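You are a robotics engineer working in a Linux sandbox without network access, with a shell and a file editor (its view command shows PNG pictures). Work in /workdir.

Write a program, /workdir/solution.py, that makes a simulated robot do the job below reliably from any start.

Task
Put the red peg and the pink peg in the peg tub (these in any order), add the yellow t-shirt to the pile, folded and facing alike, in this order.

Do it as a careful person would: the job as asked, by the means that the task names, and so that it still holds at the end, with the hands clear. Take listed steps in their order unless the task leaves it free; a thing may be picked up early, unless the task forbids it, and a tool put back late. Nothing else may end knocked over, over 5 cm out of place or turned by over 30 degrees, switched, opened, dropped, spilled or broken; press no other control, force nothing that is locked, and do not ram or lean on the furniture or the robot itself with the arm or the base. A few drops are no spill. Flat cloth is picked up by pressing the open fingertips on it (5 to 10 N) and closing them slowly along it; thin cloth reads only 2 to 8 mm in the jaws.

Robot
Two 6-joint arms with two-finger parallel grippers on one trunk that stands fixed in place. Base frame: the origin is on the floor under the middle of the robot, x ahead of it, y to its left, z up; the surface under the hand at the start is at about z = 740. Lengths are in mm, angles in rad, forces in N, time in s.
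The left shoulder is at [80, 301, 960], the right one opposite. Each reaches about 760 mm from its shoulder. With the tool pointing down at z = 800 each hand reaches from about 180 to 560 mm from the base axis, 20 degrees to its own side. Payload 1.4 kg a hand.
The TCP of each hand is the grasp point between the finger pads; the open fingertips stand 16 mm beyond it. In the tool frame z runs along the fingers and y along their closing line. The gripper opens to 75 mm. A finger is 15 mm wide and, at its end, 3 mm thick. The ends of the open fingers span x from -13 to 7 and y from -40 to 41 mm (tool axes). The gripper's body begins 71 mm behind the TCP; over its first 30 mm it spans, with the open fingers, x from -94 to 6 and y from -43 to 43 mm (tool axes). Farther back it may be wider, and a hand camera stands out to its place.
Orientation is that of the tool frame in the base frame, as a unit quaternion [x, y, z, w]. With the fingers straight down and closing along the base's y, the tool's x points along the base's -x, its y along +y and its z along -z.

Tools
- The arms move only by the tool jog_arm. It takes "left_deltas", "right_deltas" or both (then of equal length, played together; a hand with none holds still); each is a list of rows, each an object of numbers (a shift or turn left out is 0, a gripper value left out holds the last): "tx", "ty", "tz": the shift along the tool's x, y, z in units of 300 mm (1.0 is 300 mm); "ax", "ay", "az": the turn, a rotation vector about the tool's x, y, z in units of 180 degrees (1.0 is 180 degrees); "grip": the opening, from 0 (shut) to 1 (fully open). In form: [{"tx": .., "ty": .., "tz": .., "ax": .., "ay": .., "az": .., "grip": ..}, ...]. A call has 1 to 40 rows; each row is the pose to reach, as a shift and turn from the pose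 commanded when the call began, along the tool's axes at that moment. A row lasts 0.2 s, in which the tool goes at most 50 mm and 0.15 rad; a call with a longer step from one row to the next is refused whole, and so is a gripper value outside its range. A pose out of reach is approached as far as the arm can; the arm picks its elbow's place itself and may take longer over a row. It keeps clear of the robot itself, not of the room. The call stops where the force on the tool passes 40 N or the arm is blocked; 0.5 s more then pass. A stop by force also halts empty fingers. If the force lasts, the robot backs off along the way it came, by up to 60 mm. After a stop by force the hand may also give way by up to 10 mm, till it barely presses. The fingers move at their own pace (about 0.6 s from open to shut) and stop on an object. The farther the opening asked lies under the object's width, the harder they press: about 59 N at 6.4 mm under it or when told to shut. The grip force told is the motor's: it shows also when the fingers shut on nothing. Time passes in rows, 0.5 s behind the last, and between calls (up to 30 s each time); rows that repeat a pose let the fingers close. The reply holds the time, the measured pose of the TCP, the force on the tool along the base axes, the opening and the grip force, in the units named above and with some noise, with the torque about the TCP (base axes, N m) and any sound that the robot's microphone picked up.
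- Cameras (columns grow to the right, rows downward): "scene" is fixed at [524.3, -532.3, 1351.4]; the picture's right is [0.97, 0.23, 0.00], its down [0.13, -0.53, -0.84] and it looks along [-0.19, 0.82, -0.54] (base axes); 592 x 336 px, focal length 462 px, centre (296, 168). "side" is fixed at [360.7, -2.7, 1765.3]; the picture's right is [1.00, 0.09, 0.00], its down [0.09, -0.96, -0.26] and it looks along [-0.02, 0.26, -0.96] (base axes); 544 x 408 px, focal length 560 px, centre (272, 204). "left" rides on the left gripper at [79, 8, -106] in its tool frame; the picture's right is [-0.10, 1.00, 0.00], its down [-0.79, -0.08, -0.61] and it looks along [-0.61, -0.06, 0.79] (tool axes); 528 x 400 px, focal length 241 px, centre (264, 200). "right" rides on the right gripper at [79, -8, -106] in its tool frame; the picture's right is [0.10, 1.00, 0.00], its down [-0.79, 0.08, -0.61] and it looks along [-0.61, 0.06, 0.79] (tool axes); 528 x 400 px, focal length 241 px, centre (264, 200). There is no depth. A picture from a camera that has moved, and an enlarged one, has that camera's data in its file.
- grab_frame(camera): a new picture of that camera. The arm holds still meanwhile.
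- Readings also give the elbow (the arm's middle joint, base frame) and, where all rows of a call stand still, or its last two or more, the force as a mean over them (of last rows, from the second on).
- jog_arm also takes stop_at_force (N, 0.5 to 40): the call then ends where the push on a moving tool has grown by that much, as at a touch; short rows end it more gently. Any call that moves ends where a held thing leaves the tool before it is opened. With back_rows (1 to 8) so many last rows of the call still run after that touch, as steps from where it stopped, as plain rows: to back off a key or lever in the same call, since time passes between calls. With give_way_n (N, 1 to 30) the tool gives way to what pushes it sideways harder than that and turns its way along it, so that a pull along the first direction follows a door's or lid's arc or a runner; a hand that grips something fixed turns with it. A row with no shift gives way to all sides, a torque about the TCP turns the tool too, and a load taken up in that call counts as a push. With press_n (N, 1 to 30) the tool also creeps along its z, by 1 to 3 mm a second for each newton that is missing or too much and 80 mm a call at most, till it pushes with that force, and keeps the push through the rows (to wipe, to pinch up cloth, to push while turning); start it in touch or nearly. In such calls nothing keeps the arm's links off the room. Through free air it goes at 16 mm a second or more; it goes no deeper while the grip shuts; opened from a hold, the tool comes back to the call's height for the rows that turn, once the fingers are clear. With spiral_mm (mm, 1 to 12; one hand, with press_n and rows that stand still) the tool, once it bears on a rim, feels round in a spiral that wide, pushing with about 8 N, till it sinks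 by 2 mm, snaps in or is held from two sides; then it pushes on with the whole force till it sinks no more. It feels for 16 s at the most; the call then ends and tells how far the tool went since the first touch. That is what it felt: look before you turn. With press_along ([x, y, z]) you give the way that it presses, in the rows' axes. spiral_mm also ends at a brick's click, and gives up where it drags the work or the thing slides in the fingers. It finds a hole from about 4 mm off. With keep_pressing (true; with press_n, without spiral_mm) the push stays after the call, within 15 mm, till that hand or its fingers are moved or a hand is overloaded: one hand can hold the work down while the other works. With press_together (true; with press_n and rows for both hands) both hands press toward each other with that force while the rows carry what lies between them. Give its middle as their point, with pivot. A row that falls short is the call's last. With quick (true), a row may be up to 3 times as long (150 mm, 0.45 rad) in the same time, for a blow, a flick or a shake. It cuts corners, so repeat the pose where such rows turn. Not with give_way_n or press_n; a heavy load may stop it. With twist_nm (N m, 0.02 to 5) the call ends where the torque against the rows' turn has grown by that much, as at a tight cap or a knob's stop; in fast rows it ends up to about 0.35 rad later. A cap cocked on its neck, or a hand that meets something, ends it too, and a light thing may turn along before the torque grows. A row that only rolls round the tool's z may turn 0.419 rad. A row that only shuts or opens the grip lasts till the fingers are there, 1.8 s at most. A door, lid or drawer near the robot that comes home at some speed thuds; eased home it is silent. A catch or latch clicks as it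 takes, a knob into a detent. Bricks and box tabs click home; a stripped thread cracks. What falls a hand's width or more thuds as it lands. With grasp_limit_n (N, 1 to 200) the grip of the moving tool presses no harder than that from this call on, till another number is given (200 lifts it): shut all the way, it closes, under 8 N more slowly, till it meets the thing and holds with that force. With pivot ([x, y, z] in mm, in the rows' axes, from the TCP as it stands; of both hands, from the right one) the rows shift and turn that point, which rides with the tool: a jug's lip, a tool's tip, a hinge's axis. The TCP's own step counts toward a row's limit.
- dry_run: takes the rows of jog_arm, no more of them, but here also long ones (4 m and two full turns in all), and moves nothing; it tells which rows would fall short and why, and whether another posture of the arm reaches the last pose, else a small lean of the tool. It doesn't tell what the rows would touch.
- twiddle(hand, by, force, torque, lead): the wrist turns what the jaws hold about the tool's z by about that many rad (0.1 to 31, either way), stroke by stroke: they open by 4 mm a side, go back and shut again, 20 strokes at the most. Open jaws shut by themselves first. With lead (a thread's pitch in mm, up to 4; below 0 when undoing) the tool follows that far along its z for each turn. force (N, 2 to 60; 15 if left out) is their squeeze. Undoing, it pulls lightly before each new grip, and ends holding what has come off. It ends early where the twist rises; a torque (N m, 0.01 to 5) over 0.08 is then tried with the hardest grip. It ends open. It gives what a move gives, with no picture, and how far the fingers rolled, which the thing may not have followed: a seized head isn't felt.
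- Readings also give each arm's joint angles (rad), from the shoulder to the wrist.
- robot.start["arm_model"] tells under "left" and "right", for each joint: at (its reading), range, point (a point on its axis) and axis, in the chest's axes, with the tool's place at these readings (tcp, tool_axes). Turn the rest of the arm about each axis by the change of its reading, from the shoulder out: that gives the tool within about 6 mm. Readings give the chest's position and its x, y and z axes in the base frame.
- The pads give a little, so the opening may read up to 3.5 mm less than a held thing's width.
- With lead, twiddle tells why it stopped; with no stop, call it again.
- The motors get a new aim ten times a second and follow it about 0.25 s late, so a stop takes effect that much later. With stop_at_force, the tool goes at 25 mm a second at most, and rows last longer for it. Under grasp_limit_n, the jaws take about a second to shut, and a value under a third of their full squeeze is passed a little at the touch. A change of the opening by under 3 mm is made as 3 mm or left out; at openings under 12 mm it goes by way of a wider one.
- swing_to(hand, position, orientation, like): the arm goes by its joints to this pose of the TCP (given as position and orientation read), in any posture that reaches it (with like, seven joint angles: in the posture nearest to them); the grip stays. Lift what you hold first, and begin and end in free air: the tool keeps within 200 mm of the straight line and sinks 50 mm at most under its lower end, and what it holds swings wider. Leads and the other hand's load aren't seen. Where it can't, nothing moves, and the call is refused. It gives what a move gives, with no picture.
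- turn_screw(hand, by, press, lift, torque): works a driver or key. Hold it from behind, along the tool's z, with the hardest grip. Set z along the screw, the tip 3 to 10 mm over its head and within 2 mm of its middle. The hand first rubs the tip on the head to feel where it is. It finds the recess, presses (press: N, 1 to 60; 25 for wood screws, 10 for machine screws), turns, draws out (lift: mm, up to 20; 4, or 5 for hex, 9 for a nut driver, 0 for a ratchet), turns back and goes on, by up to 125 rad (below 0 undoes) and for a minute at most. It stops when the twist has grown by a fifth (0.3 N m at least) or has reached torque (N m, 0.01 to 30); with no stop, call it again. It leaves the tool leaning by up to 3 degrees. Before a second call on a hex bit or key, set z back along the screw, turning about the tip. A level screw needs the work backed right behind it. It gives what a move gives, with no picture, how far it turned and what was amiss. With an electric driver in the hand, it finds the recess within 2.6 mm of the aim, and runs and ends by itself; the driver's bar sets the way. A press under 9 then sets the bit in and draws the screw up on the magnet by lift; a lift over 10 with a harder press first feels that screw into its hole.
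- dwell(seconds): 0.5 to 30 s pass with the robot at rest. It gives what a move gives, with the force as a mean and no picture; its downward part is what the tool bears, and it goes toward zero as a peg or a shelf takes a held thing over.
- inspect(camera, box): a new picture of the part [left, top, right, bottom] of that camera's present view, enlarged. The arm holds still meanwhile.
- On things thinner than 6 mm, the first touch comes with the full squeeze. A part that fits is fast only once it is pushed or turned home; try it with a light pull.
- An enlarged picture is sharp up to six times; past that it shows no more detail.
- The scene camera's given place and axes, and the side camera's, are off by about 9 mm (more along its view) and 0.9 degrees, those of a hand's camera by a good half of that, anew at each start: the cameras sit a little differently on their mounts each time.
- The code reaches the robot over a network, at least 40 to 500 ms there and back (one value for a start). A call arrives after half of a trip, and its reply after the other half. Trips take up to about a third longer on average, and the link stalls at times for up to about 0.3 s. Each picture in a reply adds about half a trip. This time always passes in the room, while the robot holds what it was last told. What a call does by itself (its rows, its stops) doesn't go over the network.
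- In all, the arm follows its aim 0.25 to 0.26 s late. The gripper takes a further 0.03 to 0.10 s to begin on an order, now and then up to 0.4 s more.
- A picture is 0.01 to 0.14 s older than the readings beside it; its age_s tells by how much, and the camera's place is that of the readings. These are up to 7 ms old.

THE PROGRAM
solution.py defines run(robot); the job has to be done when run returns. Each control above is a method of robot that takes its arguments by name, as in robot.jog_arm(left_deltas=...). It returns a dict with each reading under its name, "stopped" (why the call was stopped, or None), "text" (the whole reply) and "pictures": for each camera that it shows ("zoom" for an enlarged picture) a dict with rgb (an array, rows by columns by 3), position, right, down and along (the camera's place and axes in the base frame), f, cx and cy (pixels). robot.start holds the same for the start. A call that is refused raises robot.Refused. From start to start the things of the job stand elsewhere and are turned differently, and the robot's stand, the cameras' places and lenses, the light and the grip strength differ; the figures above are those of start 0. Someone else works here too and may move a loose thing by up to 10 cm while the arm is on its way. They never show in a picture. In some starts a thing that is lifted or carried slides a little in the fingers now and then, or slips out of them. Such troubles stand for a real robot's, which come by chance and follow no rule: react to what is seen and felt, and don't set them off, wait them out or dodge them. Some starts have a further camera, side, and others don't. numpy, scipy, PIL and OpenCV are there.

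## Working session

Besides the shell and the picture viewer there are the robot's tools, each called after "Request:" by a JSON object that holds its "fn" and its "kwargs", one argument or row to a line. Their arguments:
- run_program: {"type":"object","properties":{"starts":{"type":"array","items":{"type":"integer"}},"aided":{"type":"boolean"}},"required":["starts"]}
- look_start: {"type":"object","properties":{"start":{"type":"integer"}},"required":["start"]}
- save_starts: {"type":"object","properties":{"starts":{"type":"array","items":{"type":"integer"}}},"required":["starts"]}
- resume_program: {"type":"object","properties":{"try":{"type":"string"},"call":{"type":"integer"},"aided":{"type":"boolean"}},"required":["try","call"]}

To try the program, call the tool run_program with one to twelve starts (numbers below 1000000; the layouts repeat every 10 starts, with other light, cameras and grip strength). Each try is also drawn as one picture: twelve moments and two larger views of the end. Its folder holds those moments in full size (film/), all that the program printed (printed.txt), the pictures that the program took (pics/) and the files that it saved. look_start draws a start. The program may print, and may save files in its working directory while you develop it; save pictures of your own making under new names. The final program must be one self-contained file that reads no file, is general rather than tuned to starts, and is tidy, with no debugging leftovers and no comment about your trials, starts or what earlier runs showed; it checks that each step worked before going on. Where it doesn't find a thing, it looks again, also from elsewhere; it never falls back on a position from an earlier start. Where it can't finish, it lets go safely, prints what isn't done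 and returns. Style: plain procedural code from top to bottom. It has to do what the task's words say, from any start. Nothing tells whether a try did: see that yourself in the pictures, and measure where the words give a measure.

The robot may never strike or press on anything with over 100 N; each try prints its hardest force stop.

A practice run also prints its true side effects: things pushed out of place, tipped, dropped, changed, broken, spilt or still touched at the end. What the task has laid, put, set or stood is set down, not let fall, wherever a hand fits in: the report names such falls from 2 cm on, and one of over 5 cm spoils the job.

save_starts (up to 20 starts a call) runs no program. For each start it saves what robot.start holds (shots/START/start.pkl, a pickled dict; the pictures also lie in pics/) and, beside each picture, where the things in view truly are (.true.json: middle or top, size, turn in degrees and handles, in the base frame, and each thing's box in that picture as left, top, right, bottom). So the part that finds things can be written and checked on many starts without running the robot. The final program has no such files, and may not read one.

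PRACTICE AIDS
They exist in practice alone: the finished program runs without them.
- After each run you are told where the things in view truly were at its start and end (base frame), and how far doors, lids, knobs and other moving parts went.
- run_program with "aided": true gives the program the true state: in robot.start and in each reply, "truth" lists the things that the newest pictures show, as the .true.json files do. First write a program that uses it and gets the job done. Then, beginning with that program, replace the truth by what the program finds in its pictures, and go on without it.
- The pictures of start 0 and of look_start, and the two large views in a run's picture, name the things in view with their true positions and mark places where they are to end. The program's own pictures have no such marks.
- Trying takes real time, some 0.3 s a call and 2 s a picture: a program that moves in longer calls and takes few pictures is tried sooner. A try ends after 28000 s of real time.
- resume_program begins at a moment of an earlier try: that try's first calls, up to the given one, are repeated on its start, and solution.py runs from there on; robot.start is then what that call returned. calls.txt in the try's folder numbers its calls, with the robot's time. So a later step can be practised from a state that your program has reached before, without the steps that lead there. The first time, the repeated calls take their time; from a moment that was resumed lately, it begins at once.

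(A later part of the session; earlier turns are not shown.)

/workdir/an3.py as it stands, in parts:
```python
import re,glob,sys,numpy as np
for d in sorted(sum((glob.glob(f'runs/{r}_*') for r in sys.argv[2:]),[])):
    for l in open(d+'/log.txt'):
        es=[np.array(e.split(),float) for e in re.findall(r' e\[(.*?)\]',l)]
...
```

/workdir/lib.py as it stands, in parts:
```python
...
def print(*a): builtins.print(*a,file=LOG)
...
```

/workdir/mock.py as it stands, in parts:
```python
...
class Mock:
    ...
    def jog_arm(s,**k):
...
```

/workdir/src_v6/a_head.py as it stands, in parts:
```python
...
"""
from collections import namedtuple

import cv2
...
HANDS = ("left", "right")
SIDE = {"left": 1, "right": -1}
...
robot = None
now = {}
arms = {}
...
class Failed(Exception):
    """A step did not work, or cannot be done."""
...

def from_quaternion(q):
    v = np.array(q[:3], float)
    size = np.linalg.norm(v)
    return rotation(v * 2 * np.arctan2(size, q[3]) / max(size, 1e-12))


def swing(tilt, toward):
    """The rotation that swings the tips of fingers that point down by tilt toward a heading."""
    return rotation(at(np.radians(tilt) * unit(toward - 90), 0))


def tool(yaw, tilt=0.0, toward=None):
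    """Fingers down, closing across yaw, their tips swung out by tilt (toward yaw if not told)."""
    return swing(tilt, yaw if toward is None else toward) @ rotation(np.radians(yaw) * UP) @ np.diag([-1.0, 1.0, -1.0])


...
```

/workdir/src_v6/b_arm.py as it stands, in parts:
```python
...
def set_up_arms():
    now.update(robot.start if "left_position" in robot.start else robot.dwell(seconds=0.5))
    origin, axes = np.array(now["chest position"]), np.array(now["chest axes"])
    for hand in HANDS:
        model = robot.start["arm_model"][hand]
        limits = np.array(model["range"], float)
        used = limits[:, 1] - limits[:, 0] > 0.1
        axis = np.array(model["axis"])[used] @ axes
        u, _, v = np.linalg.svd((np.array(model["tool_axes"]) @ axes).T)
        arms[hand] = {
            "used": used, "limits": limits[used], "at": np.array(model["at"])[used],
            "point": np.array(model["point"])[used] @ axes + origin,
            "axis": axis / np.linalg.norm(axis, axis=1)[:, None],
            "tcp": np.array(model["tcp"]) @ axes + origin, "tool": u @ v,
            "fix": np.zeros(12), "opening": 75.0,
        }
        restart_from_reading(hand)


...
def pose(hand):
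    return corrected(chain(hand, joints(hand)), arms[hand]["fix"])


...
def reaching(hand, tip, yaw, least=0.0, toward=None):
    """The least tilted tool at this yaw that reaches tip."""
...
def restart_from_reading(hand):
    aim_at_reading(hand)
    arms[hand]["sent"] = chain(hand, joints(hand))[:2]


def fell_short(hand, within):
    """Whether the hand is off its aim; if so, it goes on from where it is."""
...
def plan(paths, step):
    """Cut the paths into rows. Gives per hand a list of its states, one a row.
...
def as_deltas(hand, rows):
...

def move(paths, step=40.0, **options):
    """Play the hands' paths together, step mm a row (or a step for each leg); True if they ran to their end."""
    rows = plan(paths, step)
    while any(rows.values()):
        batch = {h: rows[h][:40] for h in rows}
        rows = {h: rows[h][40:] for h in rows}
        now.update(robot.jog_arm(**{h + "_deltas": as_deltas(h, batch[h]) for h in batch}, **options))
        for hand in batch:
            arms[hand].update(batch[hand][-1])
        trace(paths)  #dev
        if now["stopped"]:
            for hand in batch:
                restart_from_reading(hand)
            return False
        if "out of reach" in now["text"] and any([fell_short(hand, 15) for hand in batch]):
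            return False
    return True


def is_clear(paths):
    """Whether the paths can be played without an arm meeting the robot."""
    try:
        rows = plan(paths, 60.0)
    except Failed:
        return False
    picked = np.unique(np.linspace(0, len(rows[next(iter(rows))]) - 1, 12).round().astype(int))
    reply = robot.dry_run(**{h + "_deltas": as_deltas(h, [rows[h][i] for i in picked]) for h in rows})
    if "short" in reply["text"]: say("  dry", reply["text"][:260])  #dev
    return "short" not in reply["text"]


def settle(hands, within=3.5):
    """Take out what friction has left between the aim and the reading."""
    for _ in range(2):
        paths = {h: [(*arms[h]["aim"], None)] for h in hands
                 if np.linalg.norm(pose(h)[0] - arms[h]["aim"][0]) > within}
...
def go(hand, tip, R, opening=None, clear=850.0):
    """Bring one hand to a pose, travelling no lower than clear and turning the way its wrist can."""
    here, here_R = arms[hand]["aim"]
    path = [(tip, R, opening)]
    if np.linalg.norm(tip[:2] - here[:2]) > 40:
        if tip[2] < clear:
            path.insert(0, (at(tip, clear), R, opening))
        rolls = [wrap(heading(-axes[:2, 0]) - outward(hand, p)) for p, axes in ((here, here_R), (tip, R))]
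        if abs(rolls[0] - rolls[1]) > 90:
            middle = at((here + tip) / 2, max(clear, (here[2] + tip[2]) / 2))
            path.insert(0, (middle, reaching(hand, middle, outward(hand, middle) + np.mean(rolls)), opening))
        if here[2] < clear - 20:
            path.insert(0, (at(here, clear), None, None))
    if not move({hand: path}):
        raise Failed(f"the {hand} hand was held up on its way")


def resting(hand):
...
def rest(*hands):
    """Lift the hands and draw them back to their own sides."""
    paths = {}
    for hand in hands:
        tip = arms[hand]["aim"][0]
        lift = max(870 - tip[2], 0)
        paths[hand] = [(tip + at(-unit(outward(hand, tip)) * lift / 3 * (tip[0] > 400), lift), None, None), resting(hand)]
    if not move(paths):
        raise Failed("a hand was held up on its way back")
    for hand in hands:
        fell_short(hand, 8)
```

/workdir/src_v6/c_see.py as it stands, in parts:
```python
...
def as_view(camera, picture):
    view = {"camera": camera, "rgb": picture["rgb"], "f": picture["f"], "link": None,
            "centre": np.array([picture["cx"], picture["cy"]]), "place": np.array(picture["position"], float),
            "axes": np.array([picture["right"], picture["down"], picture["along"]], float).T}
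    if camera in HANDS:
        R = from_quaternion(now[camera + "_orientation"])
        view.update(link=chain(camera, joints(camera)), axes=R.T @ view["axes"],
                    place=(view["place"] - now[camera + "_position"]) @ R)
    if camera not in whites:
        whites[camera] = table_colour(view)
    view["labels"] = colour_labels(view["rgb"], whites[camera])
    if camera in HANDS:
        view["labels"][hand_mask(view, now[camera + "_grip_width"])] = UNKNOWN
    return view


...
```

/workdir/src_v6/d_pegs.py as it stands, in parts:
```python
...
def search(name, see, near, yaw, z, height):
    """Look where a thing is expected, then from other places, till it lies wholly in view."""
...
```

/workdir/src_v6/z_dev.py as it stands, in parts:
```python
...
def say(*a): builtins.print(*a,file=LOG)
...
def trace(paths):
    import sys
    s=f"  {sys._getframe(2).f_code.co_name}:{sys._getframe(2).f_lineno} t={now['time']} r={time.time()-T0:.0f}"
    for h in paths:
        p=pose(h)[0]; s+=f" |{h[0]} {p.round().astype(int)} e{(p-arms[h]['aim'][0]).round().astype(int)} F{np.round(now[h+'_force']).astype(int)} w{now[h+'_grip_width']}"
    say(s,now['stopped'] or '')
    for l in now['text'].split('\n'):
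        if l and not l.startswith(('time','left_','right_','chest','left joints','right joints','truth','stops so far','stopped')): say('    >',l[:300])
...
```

Request:
{"fn": "resume_program", "kwargs": {
  "try": "038_start82",
  "call": 60
}}

```text
start 82: the program ran to its end; ended at 119 s after 7 calls; force stops 0; side effects: none; picture: runs/040_start82/film.png
truly, at the start (base frame, mm): red peg middle [305.0, 283.0, 748.0], turned 0.0 degrees; peg tub middle [717.0, 515.0, 757.0], turned -89.0 degrees; pink peg middle [313.0, 244.0, 748.0], turned -3.0 degrees; yellow t-shirt middle [491.0, 50.0, 742.0], its own corners (two of the hem, then the upper outer ends) [[259.0, -117.0, 742.0], [260.0, 216.0, 742.0], [606.0, 302.0, 743.0], [606.0, -203.0, 743.0]], the middle of its top edge [694.0, 50.0, 742.0], 100% lying open; folded blue t-shirt middle [401.0, 462.0, 771.0], turned -86.0 degrees; folded white t-shirt middle [402.0, 468.0, 750.0], turned -89.0 degrees; side panel middle [285.0, -345.0, 768.0], turned -90.0 degrees; side panel middle [337.0, -345.0, 768.0], turned -90.0 degrees; green roof middle [425.0, -341.0, 750.0], turned -90.0 degrees
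truly, at the end (base frame, mm): red peg middle [669.0, 500.0, 752.0], turned 113.0 degrees; peg tub middle [652.0, 493.0, 757.0], turned -80.0 degrees; pink peg middle [313.0, 244.0, 748.0], turned -3.0 degrees; yellow t-shirt middle [491.0, 50.0, 742.0], its own corners (two of the hem, then the upper outer ends) [[259.0, -117.0, 742.0], [260.0, 216.0, 742.0], [606.0, 302.0, 743.0], [606.0, -203.0, 743.0]], the middle of its top edge [694.0, 50.0, 742.0], 100% lying open; side panel middle [285.0, -345.0, 768.0], turned -90.0 degrees; side panel middle [337.0, -345.0, 768.0], turned -90.0 degrees; folded blue t-shirt middle [401.0, 462.0, 771.0], turned -86.0 degrees; folded white t-shirt middle [402.0, 468.0, 750.0], turned -89.0 degrees; long bench middle [295.0, -500.0, 749.0], turned -90.0 degrees; green roof middle [425.0, -341.0, 750.0], turned -90.0 degrees; long bench middle [295.0, -615.0, 749.0], turned -90.0 degrees; floor board middle [548.0, -445.0, 779.0], turned -90.0 degrees; driver seat middle [295.0, -710.0, 757.0], turned -90.0 degrees
start 109.0 [716.1, 523.9, 779.9] [0.728, -0.566, 0.218, -0.32] [-0.408, 1.398, 0.0, 0.634, 0.318, 1.503, 1.442] [7.7, 3.2, 3.9] 16.8 None []
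dwell 110.9 [717.1, 523.8, 780.0] [0.727, -0.565, 0.22, -0.323] [-0.407, 1.398, 0.0, 0.637, 0.307, 1.503, 1.442] [5.6, 3.0, 2.8] 16.8 None []
every row is in reach
same 112.3 [717.2, 523.8, 780.0] [0.727, -0.565, 0.22, -0.323] [-0.407, 1.398, 0.0, 0.637, 0.305, 1.503, 1.442] [7.4, 2.8, 3.1] 16.8 None []
open 114.0 [720.2, 526.0, 785.7] [0.723, -0.563, 0.224, -0.333] [-0.408, 1.393, 0.0, 0.642, 0.286, 1.504, 1.44] [5.4, 2.7, -0.5] 26.9 None ['left hand out of reach, approached as far as the arm can: row 1 (row 1: the arm is stretched; short by 0.0 mm and 0.07 rad)']
dwell 115.9 [720.2, 526.0, 785.6] [0.723, -0.563, 0.224, -0.333] [-0.408, 1.393, 0.0, 0.642, 0.286, 1.504, 1.44] [5.2, 2.7, 1.3] 26.9 None []
back 117.5 [665.8, 503.0, 784.5] [0.73, -0.567, 0.215, -0.315] [-0.408, 1.093, 0.0, 1.234, 0.033, 1.503, 1.44] [12.5, 5.3, -3.5] 26.9 None []
back 119.2 [622.3, 487.0, 819.0] [0.734, -0.568, 0.21, -0.308] [-0.414, 0.859, 0.0, 1.532, -0.01, 1.503, 1.44] [10.3, 3.1, -2.8] 26.9 None []
```

```bash
cd /workdir; cut -c1-330 runs/040_start82/printed.txt
```

```text
start 109.0 [716.1, 523.9, 779.9] [0.728, -0.566, 0.218, -0.32] [-0.408, 1.398, 0.0, 0.634, 0.318, 1.503, 1.442] [7.7, 3.2, 3.9] 16.8 None []
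dwell 110.9 [717.1, 523.8, 780.0] [0.727, -0.565, 0.22, -0.323] [-0.407, 1.398, 0.0, 0.637, 0.307, 1.503, 1.442] [5.6, 3.0, 2.8] 16.8 None []
every row is in reach
same 112.3 [717.2, 523.8, 780.0] [0.727, -0.565, 0.22, -0.323] [-0.407, 1.398, 0.0, 0.637, 0.305, 1.503, 1.442] [7.4, 2.8, 3.1] 16.8 None []
open 114.0 [720.2, 526.0, 785.7] [0.723, -0.563, 0.224, -0.333] [-0.408, 1.393, 0.0, 0.642, 0.286, 1.504, 1.44] [5.4, 2.7, -0.5] 26.9 None ['left hand out of reach, approached as far as the arm can: row 1 (row 1: the arm is stretched; short by 0.0 mm and 0.07 rad)']
dwell 115.9 [720.2, 526.0, 785.6] [0.723, -0.563, 0.224, -0.333] [-0.408, 1.393, 0.0, 0.642, 0.286, 1.504, 1.44] [5.2, 2.7, 1.3] 26.9 None []
back 117.5 [665.8, 503.0, 784.5] [0.73, -0.567, 0.215, -0.315] [-0.408, 1.093, 0.0, 1.234, 0.033, 1.503, 1.44] [12.5, 5.3, -3.5] 26.9 None []
back 119.2 [622.3, 487.0, 819.0] [0.734, -0.568, 0.21, -0.308] [-0.414, 0.859, 0.0, 1.532, -0.01, 1.503, 1.44] [10.3, 3.1, -2.8] 26.9 None []
```

```bash
cd /workdir; cat > solution.py <<'EOF'
import numpy as np
from scipy.spatial.transform import Rotation as Ro
def run(robot):
    def show(n,r): print(n,r['time'],r['left_position'],r['left_orientation'],r['left_joint angles'],r['left_force'],r['left_torque'],r['left_grip_width'],r.get('stopped'),[l for l in r['text'].split('\n') if not l.startswith(('left_','right_','chest','time'))]); return r
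    s=show('start',robot.start)
    R=Ro.from_quat(s['left_orientation']).as_matrix()
    def by(v,n): d=R.T@np.array(v,float)/300; return [dict(tx=d[0]*i/n,ty=d[1]*i/n,tz=d[2]*i/n) for i in range(1,n+1)]
    show('open',robot.jog_arm(left_deltas=[dict(grip=27/75)],grasp_limit_n=200))
    show('same',robot.jog_arm(left_deltas=[dict(tx=0.0)]*3))
    show('up20',robot.jog_arm(left_deltas=by((-5,0,20),2)))
    show('up20',robot.jog_arm(left_deltas=by((-5,0,20),2)))
    show('up20',robot.jog_arm(left_deltas=by((-5,0,20),2)))
    show('up20',robot.jog_arm(left_deltas=by((-5,0,20),2)))
    show('in',robot.jog_arm(left_deltas=by((-100,-30,20),4)))
EOF
```

```text
(no output)
```

Request:
{"fn": "resume_program", "kwargs": {
  "try": "038_start82",
  "call": 60
}}

```text
start 82: the program ran to its end; ended at 119 s after 7 calls; force stops 0; side effects: none; picture: runs/041_start82/film.png
truly, at the start (base frame, mm): red peg middle [305.0, 283.0, 748.0], turned 0.0 degrees; peg tub middle [717.0, 515.0, 757.0], turned -89.0 degrees; pink peg middle [313.0, 244.0, 748.0], turned -3.0 degrees; yellow t-shirt middle [491.0, 50.0, 742.0], its own corners (two of the hem, then the upper outer ends) [[259.0, -117.0, 742.0], [260.0, 216.0, 742.0], [606.0, 302.0, 743.0], [606.0, -203.0, 743.0]], the middle of its top edge [694.0, 50.0, 742.0], 100% lying open; folded blue t-shirt middle [401.0, 462.0, 771.0], turned -86.0 degrees; folded white t-shirt middle [402.0, 468.0, 750.0], turned -89.0 degrees; side panel middle [285.0, -345.0, 768.0], turned -90.0 degrees; side panel middle [337.0, -345.0, 768.0], turned -90.0 degrees; green roof middle [425.0, -341.0, 750.0], turned -90.0 degrees
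truly, at the end (base frame, mm): red peg middle [698.0, 510.0, 752.0], turned 104.0 degrees; peg tub middle [677.0, 502.0, 757.0], turned -85.0 degrees; pink peg middle [313.0, 244.0, 748.0], turned -3.0 degrees; yellow t-shirt middle [491.0, 50.0, 742.0], its own corners (two of the hem, then the upper outer ends) [[259.0, -117.0, 742.0], [260.0, 216.0, 742.0], [606.0, 302.0, 743.0], [606.0, -203.0, 743.0]], the middle of its top edge [694.0, 50.0, 742.0], 100% lying open; side panel middle [285.0, -345.0, 768.0], turned -90.0 degrees; folded blue t-shirt middle [401.0, 462.0, 771.0], turned -86.0 degrees; side panel middle [337.0, -345.0, 768.0], turned -90.0 degrees; folded white t-shirt middle [402.0, 468.0, 750.0], turned -89.0 degrees; long bench middle [295.0, -500.0, 749.0], turned -90.0 degrees; green roof middle [425.0, -341.0, 750.0], turned -90.0 degrees; long bench middle [295.0, -615.0, 749.0], turned -90.0 degrees; floor board middle [548.0, -445.0, 779.0], turned -90.0 degrees; driver seat middle [295.0, -710.0, 757.0], turned -90.0 degrees
start 109.0 [716.1, 523.9, 779.9] [0.728, -0.566, 0.218, -0.32] [-0.408, 1.398, 0.0, 0.634, 0.318, 1.503, 1.442] [7.7, 3.2, 3.9] [0.17, 0.3, -0.01] 16.8 None ["left joints allow a turn about the tool's z of: [0.349, -0.524]"]
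open 110.7 [719.9, 525.9, 785.6] [0.724, -0.563, 0.223, -0.331] [-0.408, 1.391, 0.0, 0.641, 0.29, 1.504, 1.44] [4.1, 2.0, -0.2] [0.03, 0.09, 0.01] 26.9 None ['left hand out of reach, approached as far as the arm can: row 1 (row 1: the arm is stretched; short by 0.0 mm and 0.07 rad)', "left joints allow a turn about the tool's z of: [0.349, -0.524]"]
same 112.2 [719.9, 525.9, 785.6] [0.724, -0.563, 0.223, -0.331] [-0.408, 1.391, 0.0, 0.641, 0.29, 1.504, 1.44] [5.5, 2.2, 0.5] [-0.01, 0.07, 0.02] 26.9 None ["left joints allow a turn about the tool's z of: [0.349, -0.524]"]
up20 113.4 [712.0, 522.1, 785.5] [0.718, -0.559, 0.231, -0.345] [-0.408, 1.297, 0.0, 0.86, 0.129, 1.504, 1.44] [14.2, 7.1, -1.6] [0.07, 0.29, -0.06] 26.6 None ["left joints allow a turn about the tool's z of: [3.491, -0.524]"]
up20 114.7 [703.3, 518.5, 786.5] [0.722, -0.562, 0.226, -0.335] [-0.408, 1.255, 0.0, 0.925, 0.133, 1.504, 1.44] [15.1, 6.3, -4.9] [0.07, -0.05, -0.01] 26.6 None ["left joints allow a turn about the tool's z of: [3.491, -0.524]"]
up20 116.0 [693.3, 516.5, 794.8] [0.729, -0.564, 0.218, -0.321] [-0.412, 1.203, 0.0, 0.972, 0.173, 1.503, 1.44] [15.4, 6.3, -4.8] [0.06, -0.1, 0.02] 26.9 None ["left joints allow a turn about the tool's z of: [3.491, -0.524]"]
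up20 117.2 [691.0, 516.6, 817.8] [0.727, -0.564, 0.219, -0.324] [-0.412, 1.143, 0.0, 1.004, 0.194, 1.503, 1.44] [14.5, 5.0, -3.3] [0.08, -0.06, 0.03] 26.9 None ["left joints allow a turn about the tool's z of: [3.491, -0.524]"]
in 118.9 [584.8, 484.3, 832.0] [0.741, -0.564, 0.203, -0.302] [-0.438, 0.719, 0.0, 1.719, -0.038, 1.496, 1.431] [9.9, 2.6, -2.4] [0.02, 0.16, 0.15] 26.9 None ["left joints allow a turn about the tool's z of: [3.491, -0.524]"]
```

```bash
cd /workdir; cut -c1-400 runs/041_start82/printed.txt | head -0
```

```text
(no output)
```

```bash
cd /workdir; sed -i "/show('open'/d" solution.py
```

```text
(no output)
```

Request:
{"fn": "resume_program", "kwargs": {
  "try": "038_start82",
  "call": 60
}}

```text
start 82: the program ran to its end; ended at 117 s after 6 calls; force stops 0; side effects: line peg red is still touched; picture: runs/042_start82/film.png
truly, at the start (base frame, mm): red peg middle [305.0, 283.0, 748.0], turned 0.0 degrees; peg tub middle [717.0, 515.0, 757.0], turned -89.0 degrees; pink peg middle [313.0, 244.0, 748.0], turned -3.0 degrees; yellow t-shirt middle [491.0, 50.0, 742.0], its own corners (two of the hem, then the upper outer ends) [[259.0, -117.0, 742.0], [260.0, 216.0, 742.0], [606.0, 302.0, 743.0], [606.0, -203.0, 743.0]], the middle of its top edge [694.0, 50.0, 742.0], 100% lying open; folded blue t-shirt middle [401.0, 462.0, 771.0], turned -86.0 degrees; folded white t-shirt middle [402.0, 468.0, 750.0], turned -89.0 degrees; side panel middle [285.0, -345.0, 768.0], turned -90.0 degrees; side panel middle [337.0, -345.0, 768.0], turned -90.0 degrees; green roof middle [425.0, -341.0, 750.0], turned -90.0 degrees
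truly, at the end (base frame, mm): red peg middle [600.0, 480.0, 821.0], turned 106.0 degrees; peg tub middle [696.0, 509.0, 757.0], turned -87.0 degrees; pink peg middle [313.0, 244.0, 748.0], turned -3.0 degrees; yellow t-shirt middle [491.0, 50.0, 742.0], its own corners (two of the hem, then the upper outer ends) [[259.0, -117.0, 742.0], [260.0, 216.0, 742.0], [606.0, 302.0, 743.0], [606.0, -203.0, 743.0]], the middle of its top edge [694.0, 50.0, 742.0], 100% lying open; side panel middle [285.0, -345.0, 768.0], turned -90.0 degrees; folded blue t-shirt middle [401.0, 462.0, 771.0], turned -86.0 degrees; side panel middle [337.0, -345.0, 768.0], turned -90.0 degrees; folded white t-shirt middle [402.0, 468.0, 750.0], turned -89.0 degrees; long bench middle [295.0, -500.0, 749.0], turned -90.0 degrees; green roof middle [425.0, -341.0, 750.0], turned -90.0 degrees; long bench middle [295.0, -615.0, 749.0], turned -90.0 degrees; floor board middle [548.0, -445.0, 779.0], turned -90.0 degrees; driver seat middle [295.0, -710.0, 757.0], turned -90.0 degrees
start 109.0 [716.1, 523.9, 779.9] [0.728, -0.566, 0.218, -0.32] [-0.408, 1.398, 0.0, 0.634, 0.318, 1.503, 1.442] [7.7, 3.2, 3.9] [0.17, 0.3, -0.01] 16.8 None ["left joints allow a turn about the tool's z of: [0.349, -0.524]"]
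same 110.5 [717.1, 523.8, 780.0] [0.727, -0.565, 0.22, -0.323] [-0.407, 1.398, 0.0, 0.637, 0.307, 1.503, 1.442] [5.7, 3.0, 2.8] [0.15, 0.29, 0.01] 16.8 None ["left joints allow a turn about the tool's z of: [0.349, -0.524]"]
up20 111.8 [712.8, 522.9, 780.9] [0.728, -0.565, 0.218, -0.32] [-0.408, 1.363, 0.0, 0.7, 0.284, 1.503, 1.442] [16.9, 7.8, -1.8] [0.12, 0.27, -0.01] 16.8 None ["left joints allow a turn about the tool's z of: [0.524, -0.524]"]
up20 113.0 [702.8, 521.0, 781.3] [0.735, -0.568, 0.21, -0.306] [-0.412, 1.321, 0.0, 0.761, 0.3, 1.501, 1.442] [16.5, 7.3, -5.1] [0.21, -0.05, 0.04] 16.8 None ["left joints allow a turn about the tool's z of: [0.524, -0.524]"]
up20 114.3 [696.1, 518.2, 792.8] [0.739, -0.57, 0.205, -0.296] [-0.412, 1.272, 0.0, 0.799, 0.339, 1.501, 1.442] [14.6, 5.6, -5.2] [0.14, -0.07, 0.05] 16.8 None ["left joints allow a turn about the tool's z of: [0.698, -0.524]"]
up20 115.5 [694.5, 518.0, 816.2] [0.738, -0.569, 0.208, -0.296] [-0.415, 1.218, 0.0, 0.817, 0.368, 1.496, 1.442] [14.2, 5.1, -3.4] [0.15, -0.06, 0.06] 16.8 None ["left joints allow a turn about the tool's z of: [0.698, -0.524]"]
in 117.2 [588.5, 488.3, 837.4] [0.752, -0.567, 0.196, -0.271] [-0.447, 0.744, 0.0, 1.609, 0.112, 1.477, 1.435] [9.6, 2.5, -2.3] [-0.01, 0.15, 0.14] 16.8 None ["left joints allow a turn about the tool's z of: [3.491, -0.524]"]
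```

```bash
cd /workdir; python3 - <<'EOF'
s=open('src/a_head.py').read()
s=s.replace('from collections import namedtuple\n','import re\nfrom collections import namedtuple\n')
s=s.replace('import numpy as np\n','import numpy as np\nfrom scipy.spatial.transform import Rotation\n')
a=s.index('def from_quaternion'); b=s.index('def swing')
s=s[:a]+s[b:]
open('src/a_head.py','w').write(s)
s=open('src/c_see.py').read()
s=s.replace('R = from_quaternion(now[camera + "_orientation"])','R = Rotation.from_quat(now[camera + "_orientation"]).as_matrix()')
open('src/c_see.py','w').write(s)
s=open('src/b_arm.py').read()
s=s.replace('''"fix": np.zeros(12), "opening": 75.0,''','''"fix": np.zeros(12), "opening": 75.0, "adrift": False,''')
a=s.index('def move('); b=s.index('def is_clear')
s=s[:a]+'''def move(paths, step=40.0, **options):
    """Play the hands' paths together, step mm a row (or a step for each leg); True if they ran to their end."""
    rows = plan(paths, step)
    while any(rows.values()):
        now.update(robot.jog_arm(**{h + "_deltas": as_deltas(h, rows[h][:40]) for h in rows}, **options))
        cut = re.search(r"(?:stopped in|as far as the arm can:) row (\\d+)", now["text"])
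        played = max(int(cut[1]), 1) if cut else 40
        for hand in rows:
            arms[hand].update(rows[hand][:played][-1], adrift=arms[hand]["adrift"] or bool(cut))
        rows = {h: rows[h][played:] for h in rows}
        trace(paths)  #dev
        if now["stopped"]:
            for hand in HANDS:
                restart_from_reading(hand)
                arms[hand]["adrift"] = True
            return False
        if cut and any([fell_short(hand, 15) for hand in rows]):
            return False
    return True


def realign(hand):
    """A call that ends early shifts the robot's commanded pose. In free air, set it to the one on record."""
    if arms[hand]["adrift"]:
        tcp, R = arms[hand]["sent"]
        try:
            now.update(robot.swing_to(hand=hand, position=tcp.tolist(), like=list(now[hand + "_joint angles"]),
                                      orientation=Rotation.from_matrix(R).as_quat().tolist()))
            arms[hand]["adrift"] = False
        except robot.Refused:
            fell_short(hand, 8)
        trace([hand]); say("realigned", arms[hand]["adrift"])  #dev


'''+s[b:]
s=s.replace('''        raise Failed(f"the {hand} hand was held up on its way")
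''','''        raise Failed(f"the {hand} hand was held up on its way")
    realign(hand)
''')
s=s.replace('''    for hand in hands:
        fell_short(hand, 8)''','''    for hand in hands:
        realign(hand)''')
open('src/b_arm.py','w').write(s)
open('src/x12.py','w').write('''def tour():
    for h,s in SIDE.items():
        go(h,np.array([500,s*200,860.]),reaching(h,np.array([500,s*200,860.]),0)); go(h,np.array([300,s*100,850.]),tool(s*-40,10)); rest(h)
def main():
    set_up_arms(); rest(*HANDS); tour()
    for h in HANDS: arms[h]['adrift']=True
    rest(*HANDS); tour()
    say('short rows'); say(move({'left':[(np.array([150,150,900.]),tool(-40),None),(np.array([40,40,900.]),tool(-40),None)]})); rest('left')
    say('force stop'); go('left',np.array([560,330,830.]),reaching('left',np.array([560,330,760.]),0),0.0); say(move({'left':[(np.array([560,330,700.]),None,None)]},step=5,stop_at_force=8)); say(now['text'][:900]); rest(*HANDS); tour()
''')
EOF
./mk.sh x12.py; grep -n from_quat src/[a-e]*.py
```

```text
src/c_see.py:75:        R = Rotation.from_quat(now[camera + "_orientation"]).as_matrix()
```

Request:
{"fn": "run_program", "kwargs": {
  "starts": [2],
  "aided": true
}}

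```text
start 2: the program ran to its end; ended at 62 s after 29 calls; force stops 0; side effects: none; picture: runs/043_start2/film.png
truly, at the start (base frame, mm): red peg middle [305.0, 283.0, 748.0], turned 0.0 degrees; peg tub middle [717.0, 515.0, 757.0], turned -89.0 degrees; pink peg middle [313.0, 244.0, 748.0], turned -3.0 degrees; yellow t-shirt middle [491.0, 50.0, 742.0], its own corners (two of the hem, then the upper outer ends) [[259.0, -117.0, 742.0], [260.0, 216.0, 742.0], [606.0, 302.0, 743.0], [606.0, -203.0, 743.0]], the middle of its top edge [694.0, 50.0, 742.0], 100% lying open; folded blue t-shirt middle [401.0, 462.0, 771.0], turned -86.0 degrees; folded white t-shirt middle [402.0, 468.0, 750.0], turned -89.0 degrees; side panel middle [285.0, -345.0, 768.0], turned -90.0 degrees; side panel middle [337.0, -345.0, 768.0], turned -90.0 degrees; green roof middle [425.0, -341.0, 750.0], turned -90.0 degrees
truly, at the end (base frame, mm): red peg middle [305.0, 283.0, 748.0], turned 0.0 degrees; peg tub middle [717.0, 515.0, 757.0], turned -89.0 degrees; pink peg middle [313.0, 244.0, 748.0], turned -3.0 degrees; yellow t-shirt middle [491.0, 50.0, 742.0], its own corners (two of the hem, then the upper outer ends) [[259.0, -117.0, 742.0], [260.0, 216.0, 742.0], [606.0, 302.0, 743.0], [606.0, -203.0, 743.0]], the middle of its top edge [694.0, 50.0, 742.0], 100% lying open; side panel middle [285.0, -345.0, 768.0], turned -90.0 degrees; side panel middle [337.0, -345.0, 768.0], turned -90.0 degrees; folded blue t-shirt middle [401.0, 462.0, 771.0], turned -86.0 degrees; long bench middle [295.0, -500.0, 749.0], turned -90.0 degrees; green roof middle [425.0, -341.0, 750.0], turned -90.0 degrees; folded white t-shirt middle [402.0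, 468.0, 750.0], turned -89.0 degrees; long bench middle [295.0, -615.0, 749.0], turned -90.0 degrees; floor board middle [548.0, -445.0, 779.0], turned -90.0 degrees; driver seat middle [295.0, -710.0, 757.0], turned -90.0 degrees
```

```bash
cd /workdir; grep -vE "^(left_|right_|chest)" runs/043_start2/log.txt | cut -c1-220
```

```text
  rest:379 t=3.0 r=5 |l [270 361 930] e[0 1 0] F[ 0 -2  3] w74.9 |r [ 271 -362  928] e[ 1 -2 -2] F[-5  3 -2] w74.9 
  go:362 t=5.3 r=8 |l [499 198 857] e[-1 -2 -3] F[-14   3  -2] w74.9 
  go:362 t=7.3 r=12 |l [294 103 851] e[-6  3  1] F[ 6 -5 -1] w74.9 
  rest:379 t=10.0 r=15 |l [271 361 928] e[ 0  1 -2] F[-6 -3 -3] w74.9 
  go:362 t=12.2 r=19 |r [ 506 -198  859] e[ 6  2 -1] F[-13  -3  -2] w74.9 
  go:362 t=14.2 r=22 |r [ 295 -101  849] e[-5 -1 -1] F[6 4 0] w74.9 
  rest:379 t=16.8 r=26 |r [ 272 -359  929] e[ 2  0 -1] F[-7  2 -3] w74.9 
  rest:379 t=17.9 r=27 |l [269 361 929] e[-1  1 -1] F[-5 -2 -3] w74.9 |r [ 269 -360  929] e[-1  0 -1] F[-6  4 -3] w74.9 
  rest:382 t=18.6 r=29 |l [268 361 930] e[-2  1  0] F[-5 -2 -3] w74.9 
realigned False
  rest:382 t=19.5 r=30 |r [ 270 -361  931] e[ 0 -1  1] F[-6  4 -4] w74.9 
realigned False
  go:362 t=21.9 r=33 |l [504 195 855] e[ 4 -5 -5] F[-14   3  -3] w74.9 
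  go:362 t=23.9 r=35 |l [293  98 850] e[-7 -2  0] F[ 5 -5  0] w74.9 
  rest:379 t=26.5 r=38 |l [271 362 930] e[1 2 0] F[-6 -1 -4] w74.9 
  go:362 t=28.9 r=41 |r [ 504 -198  859] e[ 4  2 -1] F[-12  -4  -3] w74.9 
  go:362 t=31.0 r=44 |r [ 295 -100  850] e[-5  0  0] F[ 6  4 -1] w74.9 
  rest:379 t=33.6 r=47 |r [ 272 -361  932] e[ 2 -1  2] F[-6  2 -3] w74.9 
short rows
  main:1343 t=36.4 r=50 |l [ 37  38 899] e[-3 -2 -1] F[ 0  7 -2] w74.9 
True
  rest:379 t=39.4 r=55 |l [272 365 930] e[2 5 0] F[-5 -1 -5] w74.9 
force stop
  go:362 t=42.0 r=58 |l [558 329 825] e[-2 -1 -5] F[-17   0  -3] w0.0 
  main:1344 t=43.5 r=61 |l [562 329 827] e[ 2 -1 12] F[-10  -1   0] w0.0 stopped in row 3 (left hand): the force on the tool changed by as much as was asked; the commanded pose now lies on the row's line, as far along as
False
time: 43.5
left joints allow a turn about the tool's z of: [1.92, -2.094]
stopped in row 3 (left hand): the force on the tool changed by as much as was asked; the commanded pose now lies on the r
  rest:379 t=46.1 r=65 |l [265 360 931] e[-5  0  1] F[5 0 1] w0.0 |r [ 270 -360  929] e[ 0  0 -1] F[-1  0  2] w74.9 
  rest:382 t=47.0 r=66 |l [263 360 930] e[-7  0  0] F[8 1 2] w0.0 
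realigned False
  rest:382 t=47.8 r=67 |r [ 270 -360  928] e[ 0  0 -2] F[0 0 3] w74.9 
realigned False
  go:362 t=50.3 r=71 |l [500 197 855] e[ 0 -3 -5] F[-15   4  -2] w0.0 
  go:362 t=52.3 r=74 |l [294 102 849] e[-6  2 -1] F[ 5 -5  0] w0.0 
  rest:379 t=54.9 r=78 |l [274 361 931] e[4 1 1] F[-7 -2 -3] w0.0 
  go:362 t=57.1 r=81 |r [ 507 -196  858] e[ 7  4 -2] F[-12  -3  -2] w74.9 
  go:362 t=59.1 r=83 |r [ 295 -101  849] e[-5 -1 -1] F[6 5 0] w74.9 
  rest:379 t=61.8 r=85 |r [ 272 -362  929] e[ 2 -2 -1] F[-7  2 -4] w74.9 
```

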